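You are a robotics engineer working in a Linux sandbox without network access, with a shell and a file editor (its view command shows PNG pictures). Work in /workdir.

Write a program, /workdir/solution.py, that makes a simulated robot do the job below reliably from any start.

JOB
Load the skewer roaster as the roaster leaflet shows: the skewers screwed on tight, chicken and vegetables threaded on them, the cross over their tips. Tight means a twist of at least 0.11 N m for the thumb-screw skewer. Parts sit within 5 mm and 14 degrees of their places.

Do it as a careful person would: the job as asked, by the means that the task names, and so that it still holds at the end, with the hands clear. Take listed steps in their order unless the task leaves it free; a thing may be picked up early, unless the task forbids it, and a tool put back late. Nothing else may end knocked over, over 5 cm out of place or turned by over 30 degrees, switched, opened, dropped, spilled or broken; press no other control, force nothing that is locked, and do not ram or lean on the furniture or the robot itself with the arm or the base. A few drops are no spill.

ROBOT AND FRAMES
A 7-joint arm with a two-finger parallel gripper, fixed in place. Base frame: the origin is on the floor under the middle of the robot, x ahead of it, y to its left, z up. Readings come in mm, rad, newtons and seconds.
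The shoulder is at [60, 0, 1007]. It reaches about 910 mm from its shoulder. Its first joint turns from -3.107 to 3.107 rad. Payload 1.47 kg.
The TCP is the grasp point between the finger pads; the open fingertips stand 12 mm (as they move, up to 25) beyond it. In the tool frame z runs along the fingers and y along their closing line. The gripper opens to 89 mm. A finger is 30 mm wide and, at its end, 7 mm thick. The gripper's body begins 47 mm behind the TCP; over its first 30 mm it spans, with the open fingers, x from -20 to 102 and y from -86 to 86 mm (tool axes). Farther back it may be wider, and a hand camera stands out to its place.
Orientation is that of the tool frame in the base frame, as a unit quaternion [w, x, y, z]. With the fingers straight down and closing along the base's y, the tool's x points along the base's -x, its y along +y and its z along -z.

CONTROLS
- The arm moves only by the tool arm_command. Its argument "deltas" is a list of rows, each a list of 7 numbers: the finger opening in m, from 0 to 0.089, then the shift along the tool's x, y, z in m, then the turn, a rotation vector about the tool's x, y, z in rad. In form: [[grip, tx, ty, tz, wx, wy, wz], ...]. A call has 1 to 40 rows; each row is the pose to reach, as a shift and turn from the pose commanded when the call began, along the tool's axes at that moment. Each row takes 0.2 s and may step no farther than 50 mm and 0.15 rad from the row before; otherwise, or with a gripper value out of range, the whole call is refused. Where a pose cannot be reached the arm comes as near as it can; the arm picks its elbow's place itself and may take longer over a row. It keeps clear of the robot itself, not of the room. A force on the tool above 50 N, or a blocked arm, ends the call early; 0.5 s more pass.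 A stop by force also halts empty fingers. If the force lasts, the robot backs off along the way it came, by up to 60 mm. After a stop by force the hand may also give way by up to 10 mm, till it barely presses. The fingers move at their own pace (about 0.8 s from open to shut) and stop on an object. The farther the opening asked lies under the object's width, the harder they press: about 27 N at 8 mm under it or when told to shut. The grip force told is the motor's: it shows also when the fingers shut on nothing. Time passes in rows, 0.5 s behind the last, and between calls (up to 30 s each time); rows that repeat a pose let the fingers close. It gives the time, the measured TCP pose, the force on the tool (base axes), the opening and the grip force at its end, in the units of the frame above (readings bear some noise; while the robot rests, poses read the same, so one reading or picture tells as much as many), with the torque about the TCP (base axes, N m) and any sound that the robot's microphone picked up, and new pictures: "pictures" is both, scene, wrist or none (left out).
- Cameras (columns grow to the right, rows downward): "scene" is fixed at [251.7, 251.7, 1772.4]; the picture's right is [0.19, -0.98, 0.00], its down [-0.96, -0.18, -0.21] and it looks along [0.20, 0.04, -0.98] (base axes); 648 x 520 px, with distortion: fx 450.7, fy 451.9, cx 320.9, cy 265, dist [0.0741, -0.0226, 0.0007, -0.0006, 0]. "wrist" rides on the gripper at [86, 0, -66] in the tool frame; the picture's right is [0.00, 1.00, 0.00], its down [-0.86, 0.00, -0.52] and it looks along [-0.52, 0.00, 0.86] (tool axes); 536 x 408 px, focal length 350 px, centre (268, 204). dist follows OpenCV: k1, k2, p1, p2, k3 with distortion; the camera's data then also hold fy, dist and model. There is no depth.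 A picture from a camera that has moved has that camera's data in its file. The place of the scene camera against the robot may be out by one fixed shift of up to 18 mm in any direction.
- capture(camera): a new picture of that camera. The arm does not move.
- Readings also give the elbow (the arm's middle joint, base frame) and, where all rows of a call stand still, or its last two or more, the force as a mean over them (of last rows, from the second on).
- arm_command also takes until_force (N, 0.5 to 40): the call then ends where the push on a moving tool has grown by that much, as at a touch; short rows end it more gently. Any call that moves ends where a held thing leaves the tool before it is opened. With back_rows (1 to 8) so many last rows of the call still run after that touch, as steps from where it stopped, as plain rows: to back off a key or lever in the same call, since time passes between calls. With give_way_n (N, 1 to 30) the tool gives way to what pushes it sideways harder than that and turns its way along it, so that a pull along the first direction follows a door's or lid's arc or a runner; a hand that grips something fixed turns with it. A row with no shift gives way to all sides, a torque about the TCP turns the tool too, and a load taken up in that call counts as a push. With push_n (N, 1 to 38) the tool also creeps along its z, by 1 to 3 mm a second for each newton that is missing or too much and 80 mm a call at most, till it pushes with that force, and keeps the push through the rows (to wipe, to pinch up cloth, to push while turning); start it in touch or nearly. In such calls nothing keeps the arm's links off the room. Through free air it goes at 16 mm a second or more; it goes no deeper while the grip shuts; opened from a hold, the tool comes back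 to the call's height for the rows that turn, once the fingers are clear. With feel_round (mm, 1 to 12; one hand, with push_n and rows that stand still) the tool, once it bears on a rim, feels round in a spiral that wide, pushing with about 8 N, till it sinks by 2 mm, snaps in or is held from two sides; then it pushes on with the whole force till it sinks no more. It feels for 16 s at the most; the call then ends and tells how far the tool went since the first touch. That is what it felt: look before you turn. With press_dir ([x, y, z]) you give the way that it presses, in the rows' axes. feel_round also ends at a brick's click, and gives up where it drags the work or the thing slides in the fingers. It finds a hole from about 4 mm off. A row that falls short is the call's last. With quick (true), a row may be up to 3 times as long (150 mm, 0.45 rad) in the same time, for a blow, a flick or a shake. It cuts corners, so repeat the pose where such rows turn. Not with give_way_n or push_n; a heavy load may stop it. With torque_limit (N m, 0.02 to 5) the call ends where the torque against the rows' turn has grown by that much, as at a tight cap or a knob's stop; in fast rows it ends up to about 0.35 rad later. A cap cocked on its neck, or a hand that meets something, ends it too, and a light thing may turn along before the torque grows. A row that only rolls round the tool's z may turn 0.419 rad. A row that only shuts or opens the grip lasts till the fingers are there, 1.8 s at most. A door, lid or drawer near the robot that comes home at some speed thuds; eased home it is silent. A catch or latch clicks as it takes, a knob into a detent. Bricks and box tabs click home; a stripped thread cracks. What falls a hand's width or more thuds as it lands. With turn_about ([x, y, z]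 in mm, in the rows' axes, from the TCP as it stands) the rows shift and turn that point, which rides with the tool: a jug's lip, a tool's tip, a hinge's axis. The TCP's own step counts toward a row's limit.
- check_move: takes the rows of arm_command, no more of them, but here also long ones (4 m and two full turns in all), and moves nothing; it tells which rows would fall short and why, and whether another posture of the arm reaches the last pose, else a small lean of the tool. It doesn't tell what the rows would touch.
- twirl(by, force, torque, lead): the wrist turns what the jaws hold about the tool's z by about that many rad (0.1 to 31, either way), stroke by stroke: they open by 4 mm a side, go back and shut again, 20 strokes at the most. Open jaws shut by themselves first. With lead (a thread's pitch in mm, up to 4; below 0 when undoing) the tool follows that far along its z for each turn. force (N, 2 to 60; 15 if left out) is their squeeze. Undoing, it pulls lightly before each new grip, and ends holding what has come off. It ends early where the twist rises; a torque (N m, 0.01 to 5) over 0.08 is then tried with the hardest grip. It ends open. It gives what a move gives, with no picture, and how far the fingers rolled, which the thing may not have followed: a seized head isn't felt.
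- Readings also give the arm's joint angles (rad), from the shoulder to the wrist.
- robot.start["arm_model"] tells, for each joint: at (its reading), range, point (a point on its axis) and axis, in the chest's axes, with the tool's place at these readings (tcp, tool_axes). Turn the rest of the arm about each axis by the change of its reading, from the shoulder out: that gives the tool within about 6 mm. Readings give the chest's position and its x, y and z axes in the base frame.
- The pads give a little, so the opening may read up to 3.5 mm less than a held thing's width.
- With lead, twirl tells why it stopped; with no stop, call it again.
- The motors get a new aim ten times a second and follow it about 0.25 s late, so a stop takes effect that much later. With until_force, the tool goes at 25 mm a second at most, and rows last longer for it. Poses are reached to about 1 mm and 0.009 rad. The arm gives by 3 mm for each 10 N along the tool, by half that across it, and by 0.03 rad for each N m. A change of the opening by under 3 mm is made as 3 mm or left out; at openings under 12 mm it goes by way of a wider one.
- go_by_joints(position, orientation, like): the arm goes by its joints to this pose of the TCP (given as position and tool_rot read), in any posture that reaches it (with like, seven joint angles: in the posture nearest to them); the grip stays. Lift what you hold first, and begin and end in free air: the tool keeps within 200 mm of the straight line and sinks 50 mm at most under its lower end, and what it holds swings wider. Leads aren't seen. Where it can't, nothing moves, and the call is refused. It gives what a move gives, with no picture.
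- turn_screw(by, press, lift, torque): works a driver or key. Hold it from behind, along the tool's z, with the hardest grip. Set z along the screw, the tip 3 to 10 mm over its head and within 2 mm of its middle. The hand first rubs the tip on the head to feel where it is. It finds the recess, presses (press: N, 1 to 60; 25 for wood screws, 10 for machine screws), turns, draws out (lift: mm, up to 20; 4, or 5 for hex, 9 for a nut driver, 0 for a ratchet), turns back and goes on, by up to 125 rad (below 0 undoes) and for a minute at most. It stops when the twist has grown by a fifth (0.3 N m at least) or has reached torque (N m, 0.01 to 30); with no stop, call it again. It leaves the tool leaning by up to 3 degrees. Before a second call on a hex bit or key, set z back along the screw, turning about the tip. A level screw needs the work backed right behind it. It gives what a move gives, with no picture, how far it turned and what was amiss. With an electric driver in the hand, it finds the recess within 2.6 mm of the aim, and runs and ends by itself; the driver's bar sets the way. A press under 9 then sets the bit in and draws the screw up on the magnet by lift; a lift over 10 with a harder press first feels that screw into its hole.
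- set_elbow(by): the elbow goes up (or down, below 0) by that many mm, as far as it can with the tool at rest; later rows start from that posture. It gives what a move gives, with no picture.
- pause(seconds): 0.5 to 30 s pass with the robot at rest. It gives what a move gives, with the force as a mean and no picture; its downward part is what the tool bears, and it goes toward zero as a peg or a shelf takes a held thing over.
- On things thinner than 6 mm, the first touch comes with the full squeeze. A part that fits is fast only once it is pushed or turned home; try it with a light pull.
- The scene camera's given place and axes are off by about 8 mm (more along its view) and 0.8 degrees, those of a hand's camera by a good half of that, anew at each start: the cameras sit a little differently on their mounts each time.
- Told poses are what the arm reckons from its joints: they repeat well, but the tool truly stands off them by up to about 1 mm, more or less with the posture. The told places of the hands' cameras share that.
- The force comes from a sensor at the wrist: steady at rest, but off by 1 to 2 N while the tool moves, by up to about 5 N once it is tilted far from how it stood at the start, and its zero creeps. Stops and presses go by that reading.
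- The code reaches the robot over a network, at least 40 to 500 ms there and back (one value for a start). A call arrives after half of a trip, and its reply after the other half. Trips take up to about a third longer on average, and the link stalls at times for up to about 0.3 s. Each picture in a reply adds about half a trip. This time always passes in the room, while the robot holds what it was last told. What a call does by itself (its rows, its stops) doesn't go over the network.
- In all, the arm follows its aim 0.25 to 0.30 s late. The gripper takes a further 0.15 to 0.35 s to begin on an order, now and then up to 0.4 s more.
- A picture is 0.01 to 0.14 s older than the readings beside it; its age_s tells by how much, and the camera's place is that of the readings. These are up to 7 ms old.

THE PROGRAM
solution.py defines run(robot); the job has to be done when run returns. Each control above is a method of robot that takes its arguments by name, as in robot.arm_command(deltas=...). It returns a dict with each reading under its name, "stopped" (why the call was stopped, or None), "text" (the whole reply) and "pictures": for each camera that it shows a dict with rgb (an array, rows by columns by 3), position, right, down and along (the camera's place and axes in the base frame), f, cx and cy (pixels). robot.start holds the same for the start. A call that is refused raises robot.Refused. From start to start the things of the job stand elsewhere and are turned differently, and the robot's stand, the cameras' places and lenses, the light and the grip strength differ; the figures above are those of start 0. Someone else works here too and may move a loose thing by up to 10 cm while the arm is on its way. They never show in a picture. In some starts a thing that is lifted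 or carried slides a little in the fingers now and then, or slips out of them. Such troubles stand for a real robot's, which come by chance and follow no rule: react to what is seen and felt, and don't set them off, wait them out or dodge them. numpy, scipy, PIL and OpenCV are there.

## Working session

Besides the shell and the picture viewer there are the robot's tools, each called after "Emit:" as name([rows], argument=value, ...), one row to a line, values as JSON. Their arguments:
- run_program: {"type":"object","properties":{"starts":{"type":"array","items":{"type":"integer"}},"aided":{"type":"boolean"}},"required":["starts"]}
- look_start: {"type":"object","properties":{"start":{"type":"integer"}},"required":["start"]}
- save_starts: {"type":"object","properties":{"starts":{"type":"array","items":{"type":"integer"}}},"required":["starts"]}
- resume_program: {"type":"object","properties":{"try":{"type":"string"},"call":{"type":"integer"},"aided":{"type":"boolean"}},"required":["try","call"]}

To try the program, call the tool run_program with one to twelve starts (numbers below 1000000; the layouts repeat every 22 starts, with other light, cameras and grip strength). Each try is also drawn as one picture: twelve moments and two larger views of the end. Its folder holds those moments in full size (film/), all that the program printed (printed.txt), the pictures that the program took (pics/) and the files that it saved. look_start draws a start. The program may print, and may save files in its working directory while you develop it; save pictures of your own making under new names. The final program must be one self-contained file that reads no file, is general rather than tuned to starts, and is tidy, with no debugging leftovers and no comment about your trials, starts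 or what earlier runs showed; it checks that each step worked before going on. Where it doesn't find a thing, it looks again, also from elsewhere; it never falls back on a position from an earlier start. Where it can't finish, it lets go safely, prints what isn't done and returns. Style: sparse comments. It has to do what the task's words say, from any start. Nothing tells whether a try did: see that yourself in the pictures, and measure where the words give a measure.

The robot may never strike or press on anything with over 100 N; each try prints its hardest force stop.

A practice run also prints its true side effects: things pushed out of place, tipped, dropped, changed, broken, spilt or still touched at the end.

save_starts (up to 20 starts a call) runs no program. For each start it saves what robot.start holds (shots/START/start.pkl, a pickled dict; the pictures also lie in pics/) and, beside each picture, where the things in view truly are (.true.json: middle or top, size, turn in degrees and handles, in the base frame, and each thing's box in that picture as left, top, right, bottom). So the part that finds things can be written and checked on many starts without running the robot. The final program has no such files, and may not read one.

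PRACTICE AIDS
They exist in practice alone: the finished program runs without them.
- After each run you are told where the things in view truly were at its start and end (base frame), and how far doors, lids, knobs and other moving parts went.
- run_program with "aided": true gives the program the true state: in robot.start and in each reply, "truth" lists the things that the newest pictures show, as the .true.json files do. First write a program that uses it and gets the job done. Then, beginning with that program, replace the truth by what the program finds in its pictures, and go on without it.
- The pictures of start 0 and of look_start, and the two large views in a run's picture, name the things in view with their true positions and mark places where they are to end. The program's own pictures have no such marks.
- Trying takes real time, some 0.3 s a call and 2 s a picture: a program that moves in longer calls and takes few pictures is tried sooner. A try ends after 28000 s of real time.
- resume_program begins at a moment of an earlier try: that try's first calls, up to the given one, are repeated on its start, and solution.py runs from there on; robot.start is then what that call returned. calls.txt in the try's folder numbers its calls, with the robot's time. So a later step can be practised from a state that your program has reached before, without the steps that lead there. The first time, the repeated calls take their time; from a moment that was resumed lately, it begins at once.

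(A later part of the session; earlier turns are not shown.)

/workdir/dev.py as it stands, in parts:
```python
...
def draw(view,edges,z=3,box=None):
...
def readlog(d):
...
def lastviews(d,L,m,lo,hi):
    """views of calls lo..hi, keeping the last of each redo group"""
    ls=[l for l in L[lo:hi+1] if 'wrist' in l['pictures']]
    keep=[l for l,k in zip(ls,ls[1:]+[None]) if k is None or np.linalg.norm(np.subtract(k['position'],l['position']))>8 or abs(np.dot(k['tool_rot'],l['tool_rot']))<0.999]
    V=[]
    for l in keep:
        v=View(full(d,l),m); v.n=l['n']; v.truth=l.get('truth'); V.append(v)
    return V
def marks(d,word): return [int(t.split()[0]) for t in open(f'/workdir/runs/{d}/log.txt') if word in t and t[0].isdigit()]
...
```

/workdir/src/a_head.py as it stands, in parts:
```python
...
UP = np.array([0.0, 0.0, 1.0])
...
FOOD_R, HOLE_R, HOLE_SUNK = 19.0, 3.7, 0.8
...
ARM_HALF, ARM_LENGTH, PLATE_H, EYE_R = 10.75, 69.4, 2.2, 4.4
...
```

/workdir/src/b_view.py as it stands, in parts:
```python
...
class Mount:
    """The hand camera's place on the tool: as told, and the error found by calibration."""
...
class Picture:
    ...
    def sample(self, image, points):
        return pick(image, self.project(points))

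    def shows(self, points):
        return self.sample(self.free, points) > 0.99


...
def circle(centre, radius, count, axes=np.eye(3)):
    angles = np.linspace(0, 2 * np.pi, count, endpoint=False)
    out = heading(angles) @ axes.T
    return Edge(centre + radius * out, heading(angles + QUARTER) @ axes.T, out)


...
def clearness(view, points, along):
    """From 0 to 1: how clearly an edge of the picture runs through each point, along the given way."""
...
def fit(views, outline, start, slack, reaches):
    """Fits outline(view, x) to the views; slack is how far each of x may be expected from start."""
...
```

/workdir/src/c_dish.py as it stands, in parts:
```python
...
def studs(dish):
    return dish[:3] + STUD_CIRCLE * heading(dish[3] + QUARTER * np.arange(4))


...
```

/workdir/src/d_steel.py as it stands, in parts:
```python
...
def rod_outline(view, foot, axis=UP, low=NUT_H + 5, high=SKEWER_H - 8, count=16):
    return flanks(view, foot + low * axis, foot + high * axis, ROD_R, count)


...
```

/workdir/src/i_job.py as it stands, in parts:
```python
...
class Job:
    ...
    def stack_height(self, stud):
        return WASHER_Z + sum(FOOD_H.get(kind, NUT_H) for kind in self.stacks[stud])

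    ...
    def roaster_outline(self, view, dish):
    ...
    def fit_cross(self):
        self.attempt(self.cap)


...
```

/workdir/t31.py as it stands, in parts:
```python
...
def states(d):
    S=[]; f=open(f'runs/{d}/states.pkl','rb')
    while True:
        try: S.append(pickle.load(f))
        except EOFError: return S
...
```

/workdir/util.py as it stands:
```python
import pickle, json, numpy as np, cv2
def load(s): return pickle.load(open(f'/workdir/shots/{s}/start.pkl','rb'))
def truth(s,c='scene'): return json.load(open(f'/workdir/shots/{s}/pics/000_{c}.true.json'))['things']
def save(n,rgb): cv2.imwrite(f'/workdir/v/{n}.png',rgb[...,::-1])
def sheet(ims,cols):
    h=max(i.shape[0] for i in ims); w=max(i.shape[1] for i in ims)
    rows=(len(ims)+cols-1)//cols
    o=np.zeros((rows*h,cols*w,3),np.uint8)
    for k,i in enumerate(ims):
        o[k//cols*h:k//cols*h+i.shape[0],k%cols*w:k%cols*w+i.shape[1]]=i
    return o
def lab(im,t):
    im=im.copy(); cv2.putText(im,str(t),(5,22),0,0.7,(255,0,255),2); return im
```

```bash
cd /workdir; cat harness.py dev.py t34.py exp_inj.py lg.sh lq.sh t31.py; ls runs | tail -30
```

```text
# ======== dev harness
import pickle, traceback, time as _time
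np.set_printoptions(suppress=True, linewidth=200, precision=2)
_LOG = open('log.txt', 'w')
class Proxy:
    def __init__(self, robot):
        self.robot = robot; self.start = robot.start; self.Refused = robot.Refused; self.n = 0
        self.out = open('log.pkl', 'wb'); self.keep('start', {}, robot.start)
    def keep(self, name, kw, r):
        d = {k: v for k, v in r.items() if k != 'pictures'}
        d['pictures'] = {c: {k: v for k, v in p.items() if k != 'rgb'} for c, p in (r.get('pictures') or {}).items()}
        d['n'] = self.n; d['call'] = name; d['kw'] = {k: (v[-1], len(v)) if k == 'deltas' else v for k, v in kw.items()}; d['tag'] = TAG[0]
        pickle.dump(d, self.out); self.out.flush(); self.last = r
        if r.get('truth'): self.truth = r['truth']
        if r.get('stopped'): note('STOP', r['stopped'][:70])
        for l in r.get('text', '').split('\n'):
            if 'sound' in l or 'heard' in l or 'thud' in l: note('SOUND', l)
    def __getattr__(self, name):
        def f(**kw):
            r = getattr(self.robot, name)(**kw); self.n += 1; self.keep(name, kw, r); return r
        return f
TAG = ['']; PX = [None]
def note(*a):
    print(PX[0].n if PX[0] else 0, *[round(float(x), 3) if isinstance(x, (float, np.floating)) else x for x in a], file=_LOG, flush=True)
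_run = run
def run(robot):
    PX[0] = Proxy(robot); t = _time.process_time()
    try: _run(PX[0])
    except Exception: note(traceback.format_exc()); print(traceback.format_exc()[-600:])
    note('END calls', PX[0].n, 'sim', PX[0].last['time'], 'cpu', _time.process_time() - t)
def truth_error(thing):
    T = [t for t in getattr(PX[0], 'truth', []) if thing.kind in t['name']]
    if not T: return ''
    t = min(T, key=lambda t: apart(t['centre'], thing.foot))
    return 'ERR %s %.0f' % (thing.foot - at(t['centre'], t['foot_top_z'][0]), np.degrees(wrap(thing.yaw - np.radians(t['yaw']), QUARTER)))
def truth_in_hand(view, kind, foot):
    T = [t for t in (PX[0].last.get('truth') or []) if kind in t['name']]
    if not T: return ''
    t = min(T, key=lambda t: np.linalg.norm(t['centre'] - foot))
    return 'TRUE %s tilt %s' % ((np.array(t['centre']) - t['size'][2] / 2 * UP - foot) @ view.tool, t.get('tilt'))

def checkpoint(job, name, arguments):
    TAG[0] = name; note('==', name, *arguments)
    state = {k: v for k, v in vars(job).items() if k not in ('robot', 'arm') and not callable(v)}
    state['things'] = [tuple(t) for t in job.things]; state['bumps'] = [tuple(b) for b in job.bumps]
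    state['stock'] = [tuple(t) for t in job.stock]
    state['dropped'] = job.dropped and tuple(job.dropped); state['held'] = None
    with open('states.pkl', 'ab') as f: pickle.dump((PX[0].n, name, arguments, state, vars(job.arm.mount), job.arm.opening), f)
def restore(robot, run_name, call):
    f = open('/workdir/runs/%s/states.pkl' % run_name, 'rb')
    while True:
        n, name, arguments, state, mount, opening = pickle.load(f)
        if n == call: break
    if 'wrist' not in (robot.start.get('pictures') or {}):
        robot.start = robot.arm_command(deltas=[[opening / 1000, 0, 0, 0, 0, 0, 0]], pictures='both')
    job = Job(robot); vars(job).update(state); vars(job.arm.mount).update(mount); job.arm.opening = opening
    job.things = [Thing(*t) for t in job.things]; job.bumps = [Pose(*b) for b in job.bumps]
    job.stock = [Thing(*t) for t in job.stock]
    job.dropped = job.dropped and Thing(*job.dropped)
    return job
import pickle,numpy as np,cv2,time,glob
from util import save,sheet,lab
np.set_printoptions(suppress=True,linewidth=200,precision=2)
exec(''.join(open(f).read() for f in sorted(glob.glob('/workdir/src/*.py'))))
def draw(view,edges,z=3,box=None):
    im=cv2.resize(view.rgb.astype(np.uint8),None,fx=z,fy=z,interpolation=cv2.INTER_CUBIC)
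    U=[]
    for e in edges:
        uv=(view.project(e.points)+.5)*z-.5; sh=np.broadcast_to(e.shown,len(uv)); U.append(uv)
        for p,s in zip(uv,sh):
            if s: cv2.circle(im,(int(p[0]*8),int(p[1]*8)),8,(0,255,0),-1,cv2.LINE_AA,3)
    if box:
        U=np.concatenate(U); c=(U.min(0)+U.max(0))/2; im=cv2.getRectSubPix(im,box,tuple(map(float,c)))
    return im
def setup(d):
    T,L=pickle.load(open(f'/workdir/runs/{d}/log.pkl','rb')); m=Mount(L[0]); V=[View(l,m) for l in L]
    for v,l in zip(V,L): v.tag=l['tag']
    B=[v for v in V if v.tag=='base']; c=find_rim(B[0],740,B[0].tcp,200)[0]
    r=calibrate([B[i] for i in (0,1,2,4)],m,at(c,740)); return T,V,m,r
def readlog(d):
    L=[]; f=open(f'/workdir/runs/{d}/log.pkl','rb')
    while True:
        try: L.append(pickle.load(f))
        except EOFError: break
    for c in ('wrist','scene'):
        fs=sorted(glob.glob(f'/workdir/runs/{d}/pics/*_{c}.png'),key=lambda f:int(f.split('/')[-1].split('_')[0])); ls=[l for l in L if c in l['pictures']]
        for l,f in zip(ls[::-1],fs[::-1]): l['pictures'][c]['file']=f
    return L
def full(d,l):
    l=dict(l); l['pictures']={c:dict(p,rgb=cv2.imread(p['file'])[...,::-1].copy()) for c,p in l['pictures'].items()}; return l
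def data(d):
    L=readlog(d); m=Mount(L[0]); V=[]
    for l in L[1:]:
        if 'wrist' in l['pictures']:
            v=View(full(d,l),m); v.tag=l['tag']; v.n=l['n']; v.truth=l.get('truth'); V.append(v)
    B=[v for v in V if v.tag=='base'][:4]; c=find_rim(B[0],740,B[0].tcp,200)[0]
    r=calibrate(B,m,at(c,740)); T={}
    for l in L:
        for t in l.get('truth') or []: T[t['name'],tuple(t['centre'])]=t
    return list(T.values()),V,m,r
def note(*a): pass
def lastviews(d,L,m,lo,hi):
    """views of calls lo..hi, keeping the last of each redo group"""
    ls=[l for l in L[lo:hi+1] if 'wrist' in l['pictures']]
    keep=[l for l,k in zip(ls,ls[1:]+[None]) if k is None or np.linalg.norm(np.subtract(k['position'],l['position']))>8 or abs(np.dot(k['tool_rot'],l['tool_rot']))<0.999]
    V=[]
    for l in keep:
        v=View(full(d,l),m); v.n=l['n']; v.truth=l.get('truth'); V.append(v)
    return V
def marks(d,word): return [int(t.split()[0]) for t in open(f'/workdir/runs/{d}/log.txt') if word in t and t[0].isdigit()]
def base(d):
    L=readlog(d); m=Mount(L[0]); n=marks(d,' dish Fit')[0]
    B=lastviews(d,L,m,1,n)[-4:]; c=find_rim(B[0],740,B[0].on_level(B[0].middle,740),130)[0]
    return L,m,calibrate(B,m,at(c,740))
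def drops():
    cases=pickle.load(open('/workdir/drops.pkl','rb'))
    for c in cases:
        for v in c['V']+c['D']:
            v.rgb=v.rgb.astype(np.float32); r,g,b=v.rgb.transpose(2,0,1); v.red=(r-g)-0.7*np.abs(g-b); v.grey,v.bright=v.rgb.mean(2),np.minimum(v.rgb.max(2),140); v.free=v.free.astype(np.float32); v.unmasked=v.unmasked.astype(np.float32)
        yield c
from dev import *
from t31 import states
import sys,re
def find_discs(views, centre, half, z, radius, most):
    step = 1.5
    grid = ground(centre, half + radius, step, z)
    score = 0
    for angle in np.arange(0, np.pi, np.pi / 8):
        clear = sum(clearness(view, grid, heading(angle + QUARTER)) for view in views)
        shift = np.round(radius / step * heading(angle)[1::-1]).astype(int)
        score = score + np.minimum(np.roll(clear, shift, (0, 1)), np.roll(clear, -shift, (0, 1)))
    return [place for place, _ in peaks(score, grid, 0, 12, most)]
def tilted(tilt): return turn([*tilt, 0])
def find_rod(views, top):
    ticks = np.arange(-0.45, 0.46, 0.025)
    tilts = np.stack(np.meshgrid(ticks, ticks, 0), -1).reshape(-1, 3)
    axes = Rotation.from_rotvec(tilts).apply(UP)
    points = top + np.linspace(10, 84, 8)[:, None, None] * axes
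    total = weight = 0
    for view in views:
        side = ROD_R * unit(np.cross(points - view.place, axes))
        total += np.minimum(clearness(view, points + side, axes), clearness(view, points - side, axes)).sum(0)
        weight += view.shows(points).sum(0)
    score = total / np.maximum(weight, 14)
    best = score.argmax()
    return score[best], np.r_[top - NUT_H * axes[best], tilts[best, :2]]
def skewer_outline(view, x):
    axes = tilted(x[3:])
    return rod_outline(view, x[:3], axes[:, 2]) + nut_outline(view, x[:3], axes)
def new(views, centre, half, counter):
    out=[]
    for rise in (0,5):
        for top in find_discs(views, centre, half, counter + TRAY_FLOOR + NUT_H + rise-1, NUT_R - 0.2, 14):
            s,x=find_rod(views, top)
            if s>0.35:
                r=fit(views, skewer_outline, x, (5,5,5,.05,.05), (4,3,2)); out.append((r.support,s,r.seen,r.x))
    out.sort(key=lambda o:-o[0]); keep=[]
    for o in out:
        if all(apart(o[3],k[3])>20 for k in keep): keep.append(o)
    return keep
if __name__=='__main__':
  for d in sys.argv[1:]:
    L=readlog(d); m=Mount(L[0]); S=states(d); vars(m).update(S[-1][4]); counter=S[-1][3]['dish'][2]
    for t in open(f'runs/{d}/log.txt'):
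        if ' survey ' not in t: continue
        n=int(t.split()[0]); st=[s for s in S if s[0]<n][-1]
        if st[1] not in ('take_stock','screw_on'): continue
        c=np.array([float(x) for x in re.search(r'\[(.*?)\]',t).group(1).split()])
        if 'sk' not in t and 'cr' not in t: continue
        V=lastviews(d,L,m,max(n-12,1),n)[-3:]; half=280 if st[1]=='take_stock' else 231
        t0=time.time(); old=locate_skewers(V,c,half,counter); t1=time.time(); nw=new(V,c,half,counter); t2=time.time()
        print(d[4:],n,'old',len(old),'%.1f %.1f'%(t1-t0,t2-t1),' '.join('%s%.2f/%.2f/%d/t%.0f/z%.0f'%('' if any(apart(o.foot,k[3])<3 for o in old) else '*',k[0],k[1],k[2],np.degrees(np.hypot(*k[3][3:])),k[3][2]-counter) for k in nw), 'MISS' if any(all(apart(o.foot,k[3])>3 or k[0]<.72 for k in nw) for o in old) else '',flush=True)


import os, re
def run(robot):
    job = Job(robot); arm = job.arm
    m = re.search(r'start(\d+)', os.getcwd()); start = int(m.group(1)) if m else -1
    note('START', start, os.getcwd())
    rng = np.random.default_rng(start + 1)
    mode = {73: 'onstud', 74: 'onstud', 75: 'slide', 76: 'dish', 77: 'dish'}.get(start, 'drop')
    hover, take, count = job.hover, job.take, [0]
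    def hover2(pose_for):
        count[0] += 1; kind = job.held.thing.kind
        if mode == 'slide':
            job.held = job.held._replace(foot=job.held.foot + rng.uniform(5, 15) * UP @ job.held.grasp.axes); note('FAKE slide')
        if mode == 'dish' and count[0] in (1, 3, 7, 12):
            job.dish = job.dish + ([7, -5, 0, 0.0] if count[0] in (3, 12) else [0, 0, 0, 0.11]); note('FAKE dish')
        if mode == 'drop' and kind == 'skewer' and count[0] in (1, 4) or mode == 'drop' and count[0] in (8, 13):
            def go(poses, **o):
                del arm.go
                k = int(rng.integers(4, max(5, min(13, len(poses) - 2))))
                poses = poses[:k + 2]
                arm.follow(poses, [arm.opening] * (k - 3) + [50.0] * (len(poses) - k + 3)); arm.grip(50.0); note('FAKE drop', kind)
                job.held = job.held._replace(); raise Trouble('fake drop')
            arm.go = go
        r = hover(pose_for)
        if mode == 'onstud' and count[0] in (1, 4):
            if count[0] == 4: arm.move(arm.pose.shifted(-14 * UP), 5)
            arm.grip(14.0); note('FAKE on stud'); raise Trouble('fake drop')
        return r
    job.hover = hover2
    steps = [job.find_everything, job.fit_skewers, job.thread_chicken, job.thread_vegetables, job.thread_chicken, job.fit_cross]
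    try:
        for step in steps[:2 if mode == 'onstud' else 6]: step()
        print('done')
    except Trouble as e: print('stopped', e)
#!/bin/bash
# lg.sh RUN from to
cut -c1-220 runs/$1/log.txt | sed 's/np.float64//g; s/array//g' | awk -v a=${2:-0} -v b=${3:-99999} '$1+0>=a && $1+0<=b' | grep -v "STOP stopped in row.*as much\|STOP.*changed by as" | tr -s ' '
#!/bin/bash
./lg.sh "$@" | grep -v "refine\|track\|tighten [-0-9]\| pull \| stud \| grip [0-9]" | grep -v "redo \[[- ]*[0-2]\.[0-9]* *[- ]*[0-2]\.[0-9]* *[- ]*[0-2]\." | sed 's/Thing(kind=//; s/foot=//; s/Pose(position=//; s/\(\.[0-9][0-9]\)[0-9]*/\1/g' | cut -c1-150
from dev import *
import sys,re
def states(d):
    S=[]; f=open(f'runs/{d}/states.pkl','rb')
    while True:
        try: S.append(pickle.load(f))
        except EOFError: return S
for d in sys.argv[1:] if __name__=="__main__" else []:
    L=readlog(d); m=Mount(L[0]); S=states(d); vars(m).update(S[-1][4])
    out=[]
    for t in open(f'runs/{d}/log.txt'):
        if ' track ' not in t: continue
        n=int(t.split()[0]); st=[s for s in S if s[0]<n][-1]
        job=Job.__new__(Job); vars(job).update(st[3]); v=View(full(d,L[n]),m)
        if st[1]!='tighten':
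            kind={'screw_on':'skewer','cap':'cross'}.get(st[1]) or st[2][1]
            foot=at(v.tcp,0); 
            if kind=='skewer': foot=v.world(np.array([0,0,99.]))
            elif kind=='cross': foot=at(job.dish,job.dish[2]+TIP_Z+14)
            else: foot=studs(job.dish)[st[2][0]]+(TIP_Z+32)*UP
            for radius,height in cylinders(kind):
                v.hide(np.concatenate([circle(foot+z*UP,radius+2,12).points for z in (-3,height)]))
        r=fit([v],job.roaster_outline,job.dish,(3,3,.3,.03),(6,3,2))
        s=fit([v],lambda v,x:job.roaster_outline(v,x)[3:],r.x,0.001,(2,))
        w=fit([v],lambda v,x:job.roaster_outline(v,x)[3:],r.x+[0,0,0,0.08],0.001,(2,))
        out.append('%s:%.2f/%d/%.2f'%(st[1][:2],s.support,s.seen,w.support))
    print(d[4:],' '.join(out),flush=True)
023_start42
023_start50
023_start53
023_start54
023_start66
023_start67
023_start68
023_start69
023_start70
023_start71
023_start72
024_start73
024_start74
024_start75
024_start76
024_start77
024_start78
024_start79
024_start80
024_start81
024_start82
025_start73
025_start74
025_start75
025_start76
025_start78
025_start79
025_start80
025_start81
025_start82
```

```bash
cd /workdir; cat > t35.py <<'EOF'
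from dev import *
from t31 import states
import sys
for d in sys.argv[1:]:
    L=readlog(d); m=Mount(L[0]); S=states(d); vars(m).update(S[-1][4]); true=S[2][3]['dish']
    for n in marks(d,'dish again'):
        st=[s for s in S if s[0]<n][-1]
        job=Job.__new__(Job); vars(job).update(st[3])
        V=lastviews(d,L,m,max(n-8,1),n)[-2:]
        x=fit(V,rim_outline,true,(10,10,.3,.2),(10,4)).x
        yaws=np.radians(np.arange(-45,45)); t=time.time()
        sc=np.array([sum((clearness(v,e.points,e.along)*e.shown).mean() for v in V for e in job.roaster_outline(v,x+[0,0,0,y])[3:]) for y in yaws])
        far=np.abs(yaws)>0.1
        print(d[4:],n,[len(s) for s in job.stacks],'best %.0f'%np.degrees(yaws[sc.argmax()]),'true %.1f other %.1f'%(sc[~far].max(),sc[far].max()),'rim',x[:2]-true[:2],'%.1fs'%(time.time()-t),flush=True)
EOF
python t35.py 025_start73 025_start75 025_start76 025_start78 025_start79 025_start80 025_start81 025_start82
```

```text
start73 31 [0, 0, 0, 0] best 0 true 3.5 other 1.5 rim [-0.39  0.01] 0.3s
start73 206 [1, 1, 1, 0] best 1 true 8.1 other 4.9 rim [-0.19 -0.1 ] 0.5s
start75 448 [4, 4, 4, 3] best 0 true 9.1 other 6.2 rim [-0.34 -0.16] 0.6s
start75 464 [4, 4, 4, 3] best 0 true 9.3 other 6.8 rim [-0.33 -0.01] 0.6s
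start75 474 [4, 4, 4, 3] best 0 true 9.0 other 6.5 rim [-0.12  0.04] 0.6s
start75 486 [4, 4, 4, 3] best 0 true 9.6 other 6.4 rim [-0.28  0.01] 0.5s
start75 498 [4, 4, 4, 3] best 1 true 9.3 other 6.8 rim [-0.21  0.1 ] 0.6s
start75 514 [4, 4, 4, 3] best 1 true 9.7 other 6.8 rim [-0.26 -0.11] 0.6s
start75 527 [4, 4, 4, 3] best -2 true 9.2 other 6.3 rim [-0.1  -0.18] 0.6s
start76 51 [0, 1, 0, 0] best 3 true 6.3 other 3.4 rim [-3.11 -1.09] 0.4s
start76 177 [0, 1, 1, 0] best 1 true 4.8 other 3.5 rim [-4.08 -1.52] 0.4s
start76 331 [2, 1, 1, 1] best 0 true 12.0 other 7.6 rim [-6.09 -2.41] 0.6s
start76 368 [2, 1, 1, 1] best 0 true 12.3 other 7.8 rim [-5.84 -2.62] 0.6s
start76 415 [2, 2, 2, 1] best 0 true 5.4 other 5.0 rim [-5.8  -2.77] 0.6s
start78 30 [0, 0, 0, 0] best 0 true 4.3 other 1.4 rim [-0.13 -0.19] 0.3s
start78 101 [0, 1, 0, 0] best 0 true 6.0 other 2.2 rim [ 0.01 -0.24] 0.4s
start78 135 [0, 1, 0, 0] best -1 true 6.7 other 2.6 rim [-0.09 -0.45] 0.4s
start78 368 [1, 1, 1, 1] best -1 true 13.3 other 8.4 rim [-1.98 -0.84] 0.6s
start78 390 [1, 1, 1, 1] best -1 true 13.4 other 8.7 rim [-2.14 -0.83] 0.6s
start78 493 [2, 2, 2, 2] best -2 true 10.9 other 7.6 rim [-1.97 -0.96] 0.5s
start78 569 [3, 3, 3, 2] best -1 true 12.2 other 8.9 rim [-1.85 -0.5 ] 0.6s
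start78 620 [4, 3, 3, 3] best -2 true 9.6 other 7.5 rim [-1.98 -0.79] 0.6s
start79 34 [0, 0, 0, 0] best 0 true 4.2 other 1.2 rim [-0.27 -0.19] 0.3s
start79 190 [0, 1, 1, 0] best 1 true 8.7 other 3.6 rim [-1.27 -1.29] 0.4s
start80 40 [0, 0, 0, 0] best 0 true 4.0 other 1.3 rim [0.31 0.47] 0.3s
start80 196 [1, 1, 0, 0] best 0 true 7.9 other 3.6 rim [0.24 0.61] 0.5s
start80 227 [1, 1, 0, 0] best 0 true 8.3 other 3.8 rim [0.25 0.65] 0.5s
start80 253 [1, 1, 0, 0] best 0 true 5.3 other 2.3 rim [0.05 0.91] 0.5s
start80 293 [1, 1, 0, 0] best -1 true 5.3 other 2.1 rim [0.34 0.69] 0.4s
start80 382 [1, 1, 0, 1] best 0 true 10.8 other 5.7 rim [0.06 0.59] 0.5s
start80 553 [2, 2, 2, 1] best 0 true 12.2 other 8.0 rim [-0.35  0.94] 0.6s
start80 604 [2, 2, 2, 2] best -1 true 10.6 other 8.1 rim [-0.24  0.8 ] 0.6s
start80 727 [4, 4, 4, 3] best 1 true 10.6 other 6.8 rim [-0.12  0.8 ] 0.6s
start80 774 [4, 4, 4, 4] best -7 true 3.9 other 4.5 rim [-0.07  0.77] 0.6s
start81 43 [0, 0, 0, 0] best 0 true 4.3 other 1.4 rim [ 0.19 -0.01] 0.3s
start81 252 [1, 1, 0, 0] best 0 true 8.5 other 3.9 rim [-0.34 -0.1 ] 0.5s
start81 344 [1, 1, 0, 1] best 0 true 7.4 other 4.1 rim [-0.65  0.48] 0.5s
start81 369 [1, 1, 0, 1] best 1 true 7.7 other 4.3 rim [-0.46  0.46] 0.5s
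start81 391 [1, 1, 0, 1] best 0 true 7.6 other 4.1 rim [-0.51  0.55] 0.5s
start81 425 [1, 1, 0, 1] best 1 true 2.9 other 1.8 rim [-0.08 -3.41] 0.5s
start81 430 [1, 1, 0, 1] best 1 true 2.7 other 1.7 rim [-0.4 -3.5] 0.5s
start81 435 [1, 1, 0, 1] best 1 true 3.0 other 1.9 rim [-0.2  -3.78] 0.5s
start81 440 [1, 1, 0, 1] best 0 true 4.5 other 2.9 rim [-0.12 -3.76] 0.5s
start82 36 [0, 0, 0, 0] best 0 true 4.3 other 1.4 rim [-0.08 -0.04] 0.3s
start82 242 [0, 1, 1, 0] best 0 true 8.7 other 3.8 rim [-0.06 -0.48] 0.4s
start82 403 [2, 1, 1, 1] best 0 true 12.3 other 7.2 rim [-0.05 -0.71] 0.6s
start82 508 [3, 2, 2, 2] best 1 true 11.8 other 8.0 rim [-0.13 -0.68] 0.6s
start82 524 [3, 2, 2, 2] best -1 true 10.6 other 7.5 rim [-0.07 -0.87] 0.6s
```

```bash
cd /workdir; ./lq.sh 025_start80 740 900 | head -40; cat > t36.py <<'EOF'
from dev import *
from t31 import states
d='025_start80'; L=readlog(d); m=Mount(L[0]); S=states(d); vars(m).update(S[-1][4]); true=S[2][3]['dish']
n=774; st=[s for s in S if s[0]<n][-1]
job=Job.__new__(Job); vars(job).update(st[3])
V=lastviews(d,L,m,max(n-8,1),n)[-2:]
save(np.concatenate([draw(v,job.roaster_outline(v,true+[0,.8,0,0]),z=3,box=(760,700)) for v in V],1),'a')
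EOF
python t36.py
```

```text
748 take [515.56 82.54 743.85] twist 0.04 lean 0.0 room 50.85 ERR [ 0.56 0.54 -0.15] 1
758 down [ 0.38 -0.13 0.85] lowest -4.0 twist 0.45
761 == cap
764 take [ 499.63 -417.72 743.74] twist -0.09 lean 0.0 room 44.44 ERR [ 0.63 0.28 -0.26] 45
769 STOP stopped in row 7: the held thing left the tool; the commanded pose is 
769 TROUBLE the arm was stopped: stopped in row 7: the held thing left the tool; the commanded pose is now the measured one
771 == cap
774 dish again [0.62 0.63 0.5 0.23] 0.90
777 survey [ 493. -308. 739.21] ['cr']
780 take [ 497.17 -348.84 747.85] twist 0.11 lean 0.0 room 33.62 ERR [1.17 1.16 3.85] 45
792 take [ 500.1 -417.29 743.53] twist 0.00 lean 0.0 room 35.16 ERR [ 1.1 0.71 -0.47] -44
802 down [-0.07 -0.28 1.57] lowest 1.5 twist 0.12
806 cross [ 0.26 0.29 -0.02 0.01] [ 0.01 -0. ] 0.83
806 END calls 806 sim 2328.2 cpu 166.10Traceback (most recent call last):
  File "/workdir/t36.py", line 7, in <module>
    save(np.concatenate([draw(v,job.roaster_outline(v,true+[0,.8,0,0]),z=3,box=(760,700)) for v in V],1),'a')
    ~~~~^^^^^^^^^^^^^^^^^^^^^^^^^^^^^^^^^^^^^^^^^^^^^^^^^^^^^^^^^^^^^^^^^^^^^^^^^^^^^^^^^^^^^^^^^^^^^^^^^^^^^
  File "/workdir/util.py", line 4, in save
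    def save(n,rgb): cv2.imwrite(f'/workdir/v/{n}.png',rgb[...,::-1])
                                                       ~~~^^^^^^^^^^
TypeError: string indices must be integers, not 'tuple'
```

View /workdir/v/a.png

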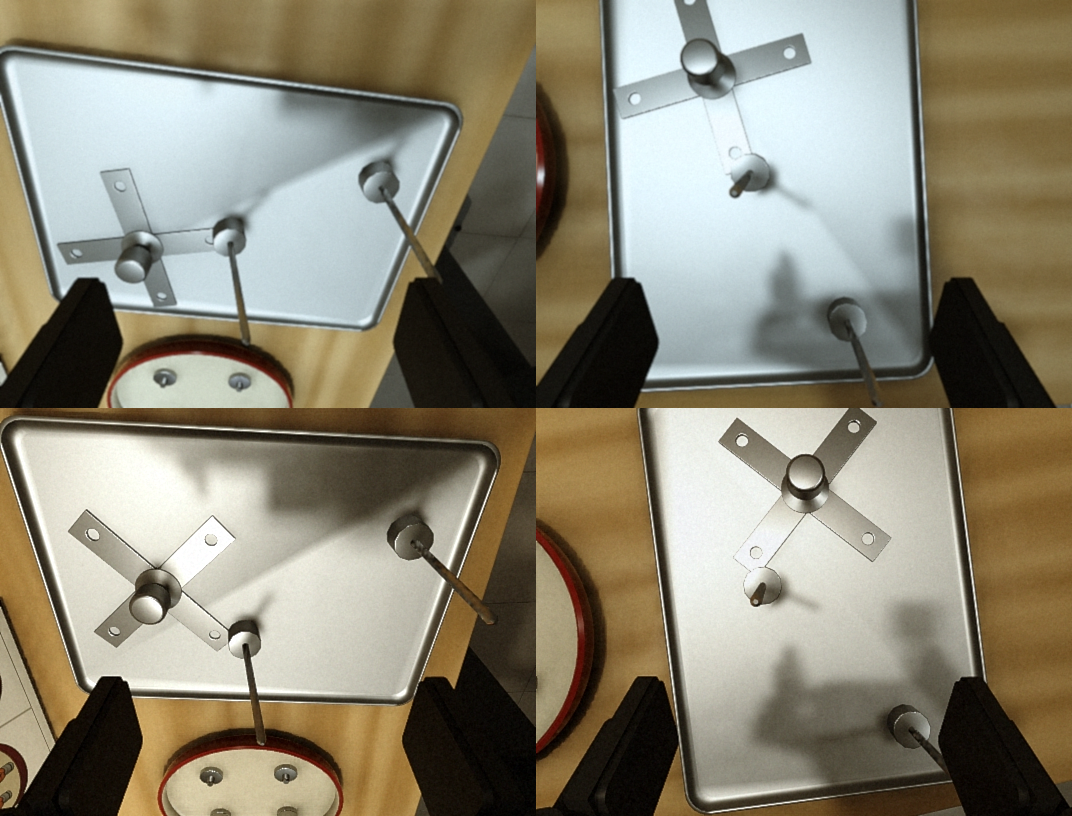

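```bash
cd /workdir; sed -i "s/^save(np.concatenate(\(.*\),1),'a')/save('a',np.concatenate(\1,1))/" t36.py; python t36.py
```

```text
(no output)
```

View /workdir/v/a.png

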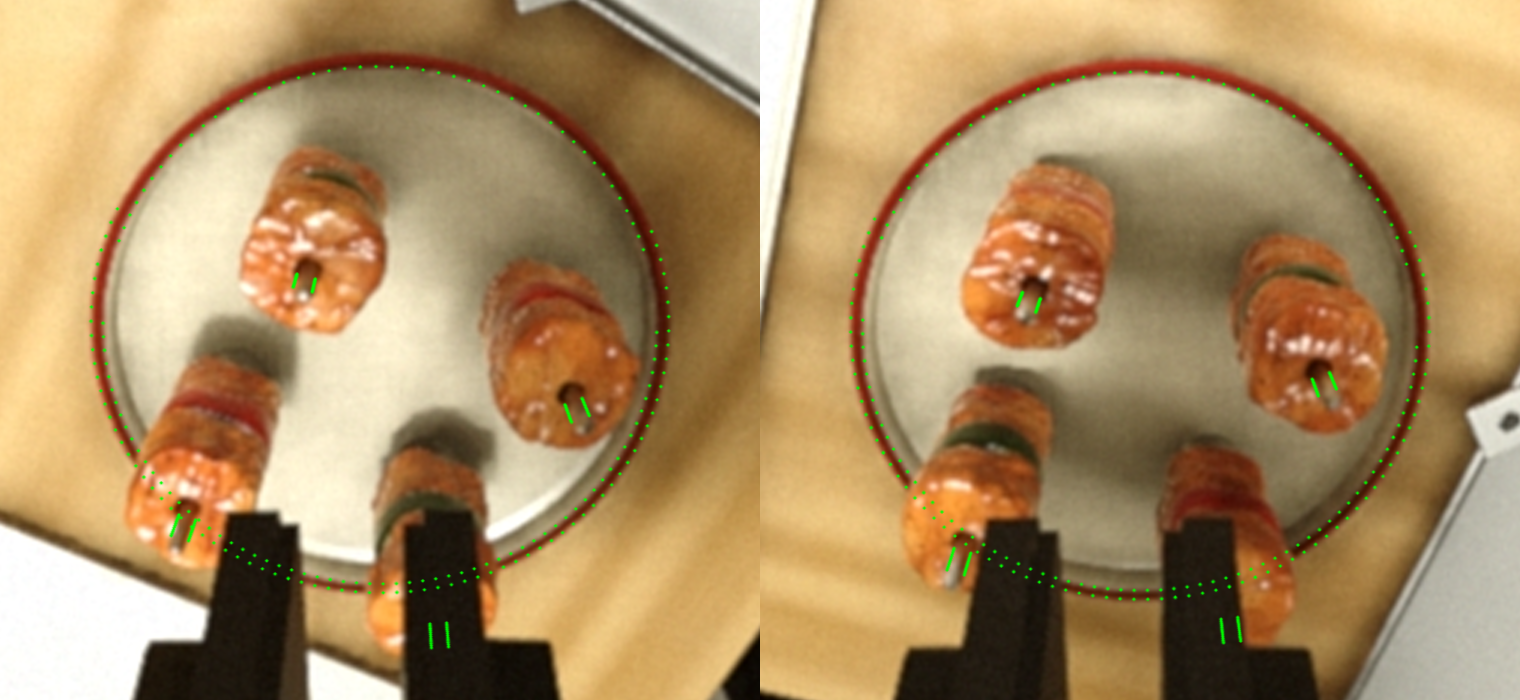

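```bash
cd /workdir; cat > t35.py <<'EOF'
from dev import *
from t31 import states
import sys
def merit(job,v,dish):
    a=sum((clearness(v,e.points,e.along)*e.shown).mean() for e in job.roaster_outline(v,dish)[3:]); b=0
    for stud,place in enumerate(studs(dish)):
        if job.stacks[stud][1:]:
            pts=circle(place+(job.stack_height(stud)-5)*UP,FOOD_R-3,24).points
            c=v.sample(v.rgb,pts); b+=(np.ptp(c,axis=1)/(c.max(1)+5)*v.shows(pts)).sum()/max(v.shows(pts).sum(),8)
    return a,b
for d in sys.argv[1:]:
    L=readlog(d); m=Mount(L[0]); S=states(d); vars(m).update(S[-1][4]); true=S[2][3]['dish']
    for n in marks(d,'dish again'):
        st=[s for s in S if s[0]<n][-1]
        job=Job.__new__(Job); vars(job).update(st[3])
        if max(map(len,job.stacks))<2: continue
        V=lastviews(d,L,m,max(n-8,1),n)[-2:]
        x=fit(V,rim_outline,true,(10,10,.3,.2),(10,4)).x
        yaws=np.radians(np.arange(-45,45)); t=time.time()
        sc=np.array([np.sum([merit(job,v,x+[0,0,0,y]) for v in V],0) for y in yaws])
        far=np.abs(yaws)>0.1; out=[]
        for s in (sc[:,0],sc[:,1],sc@[1,3]):
            out.append('best %3.0f true %.1f other %.1f |'%(np.degrees(yaws[s.argmax()]),s[~far].max(),s[far].max()))
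        print(d[4:],n,[len(s) for s in job.stacks],*out,flush=True)
EOF
python t35.py 025_start75 025_start76 025_start78 025_start80 025_start82
```

```text
start75 448 [4, 4, 4, 3] best   0 true 9.1 other 6.2 | best  -3 true 5.7 other 5.2 | best   0 true 25.9 other 21.2 |
start75 464 [4, 4, 4, 3] best   0 true 9.3 other 6.8 | best  -3 true 5.7 other 5.2 | best   0 true 26.1 other 21.9 |
start75 474 [4, 4, 4, 3] best   0 true 9.0 other 6.5 | best  -3 true 5.6 other 5.2 | best   0 true 25.7 other 21.5 |
start75 486 [4, 4, 4, 3] best   0 true 9.6 other 6.4 | best   1 true 5.7 other 5.2 | best   0 true 26.4 other 21.5 |
start75 498 [4, 4, 4, 3] best   1 true 9.3 other 6.8 | best  -3 true 5.7 other 5.2 | best   1 true 26.2 other 21.8 |
start75 514 [4, 4, 4, 3] best   1 true 9.7 other 6.8 | best  -3 true 5.7 other 5.2 | best   1 true 26.7 other 22.5 |
start75 527 [4, 4, 4, 3] best  -2 true 9.2 other 6.3 | best  -3 true 5.7 other 5.2 | best  -2 true 26.1 other 21.4 |
start76 331 [2, 1, 1, 1] best   0 true 12.0 other 7.6 | best  -3 true 1.2 other 1.0 | best   0 true 15.3 other 10.5 |
start76 368 [2, 1, 1, 1] best   0 true 12.3 other 7.8 | best  -2 true 1.2 other 1.0 | best   0 true 15.7 other 10.7 |
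start76 415 [2, 2, 2, 1] best   0 true 5.4 other 5.0 | best  -1 true 4.1 other 3.7 | best   0 true 17.3 other 15.9 |
start78 493 [2, 2, 2, 2] best  -2 true 10.9 other 7.6 | best  -2 true 5.1 other 4.5 | best  -2 true 26.3 other 21.0 |
start78 569 [3, 3, 3, 2] best  -1 true 12.2 other 8.9 | best   1 true 4.4 other 4.0 | best   0 true 25.0 other 20.9 |
start78 620 [4, 3, 3, 3] best  -2 true 9.6 other 7.5 | best   1 true 5.0 other 4.6 | best  -2 true 24.5 other 21.3 |
start80 553 [2, 2, 2, 1] best   0 true 12.2 other 8.0 | best   0 true 3.9 other 3.5 | best   0 true 24.1 other 18.4 |
start80 604 [2, 2, 2, 2] best  -1 true 10.6 other 8.1 | best  -1 true 5.1 other 4.5 | best  -1 true 25.8 other 21.7 |
start80 727 [4, 4, 4, 3] best   1 true 10.6 other 6.8 | best   1 true 4.9 other 4.5 | best   1 true 25.2 other 20.2 |
start80 774 [4, 4, 4, 4] best  -7 true 3.9 other 4.5 | best  -3 true 4.6 other 4.3 | best  -4 true 17.6 other 17.1 |
start82 403 [2, 1, 1, 1] best   0 true 12.3 other 7.2 | best  -3 true 1.3 other 1.0 | best   0 true 16.0 other 10.2 |
start82 508 [3, 2, 2, 2] best   1 true 11.8 other 8.0 | best  -2 true 4.6 other 4.0 | best   1 true 25.7 other 20.0 |
start82 524 [3, 2, 2, 2] best  -1 true 10.6 other 7.5 | best  -2 true 4.6 other 4.0 | best  -1 true 24.2 other 19.5 |
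```

```bash
cd /workdir; cat > t37.py <<'EOF'
from dev import *
from t31 import states
import sys,re
for d in sys.argv[1:]:
    L=readlog(d); m=Mount(L[0]); S=states(d); vars(m).update(S[-1][4])
    for n in marks(d,' cross ['):
        st=[s for s in S if s[0]<n][-1]
        job=Job.__new__(Job); vars(job).update(st[3])
        V=lastviews(d,L,m,max(n-8,1),n)[-2:]
        goal=job.dish+[0,0,job.stack_height(0)+PLATE_H,0]
        if d=='025_start80': goal[3]+=.23
        c=fit_cross(V,goal); out=[]
        for dy in (0,.1,-.1,.23,-.23):
            eyes=studs(c.x[:4]+[0,0,0,dy])
            r=fit(V,lambda v,x:[e for eye in eyes for e in rod_outline(v,eye+x,low=4,high=14,count=8)],np.zeros(3),(1,1,.01),(3,2))
            cl=np.mean([np.minimum(*[clearness(v,e.points,e.along) for e in rod_outline(v,eye+r.x,low=4,high=14,count=8)]).mean() for v in V for eye in eyes])
            out.append('%.2f/%.2f'%(r.support,cl))
        print(d,n,'%.2f'%c.support,*out,flush=True)
EOF
python t37.py $(cd runs; ls -d 022_* 023_* 025_start7[68] 025_start8[02])
```

```text
023_start2 449 0.88 0.76/0.56 0.48/0.11 0.46/0.18 0.51/0.10 0.50/0.04
023_start42 548 0.88 0.77/0.50 0.45/0.11 0.57/0.16 0.45/0.03 0.50/0.12
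023_start50 471 0.89 0.76/0.55 0.46/0.06 0.52/0.13 0.44/0.05 0.41/0.05
023_start53 419 0.90 0.85/0.40 0.48/0.05 0.45/0.25 0.54/0.09 0.66/0.11
023_start54 439 0.89 0.78/0.56 0.44/0.09 0.43/0.09 0.52/0.13 0.42/0.06
023_start66 462 0.91 0.56/0.47 0.50/0.17 0.44/0.14 0.42/0.05 0.49/0.18
023_start67 465 0.91 0.73/0.62 0.47/0.08 0.53/0.14 0.50/0.05 0.48/0.03
023_start69 472 0.91 0.84/0.51 0.53/0.17 0.32/0.17 0.41/0.05 0.47/0.05
023_start71 459 0.94 0.79/0.55 0.45/0.08 0.43/0.12 0.59/0.08 0.64/0.17
023_start72 424 0.89 0.67/0.54 0.55/0.10 0.47/0.20 0.40/0.09 0.49/0.05
025_start76 567 0.90 0.74/0.44 0.56/0.02 0.58/0.13 0.51/0.13 0.38/0.00
025_start78 718 0.90 0.84/0.56 0.51/0.11 0.43/0.23 0.41/0.03 0.50/0.19
025_start80 806 0.84 0.48/0.02 0.42/0.04 0.34/0.11 0.33/0.06 0.57/0.60
025_start82 669 0.92 0.77/0.61 0.47/0.22 0.53/0.20 0.62/0.05 0.52/0.11
```

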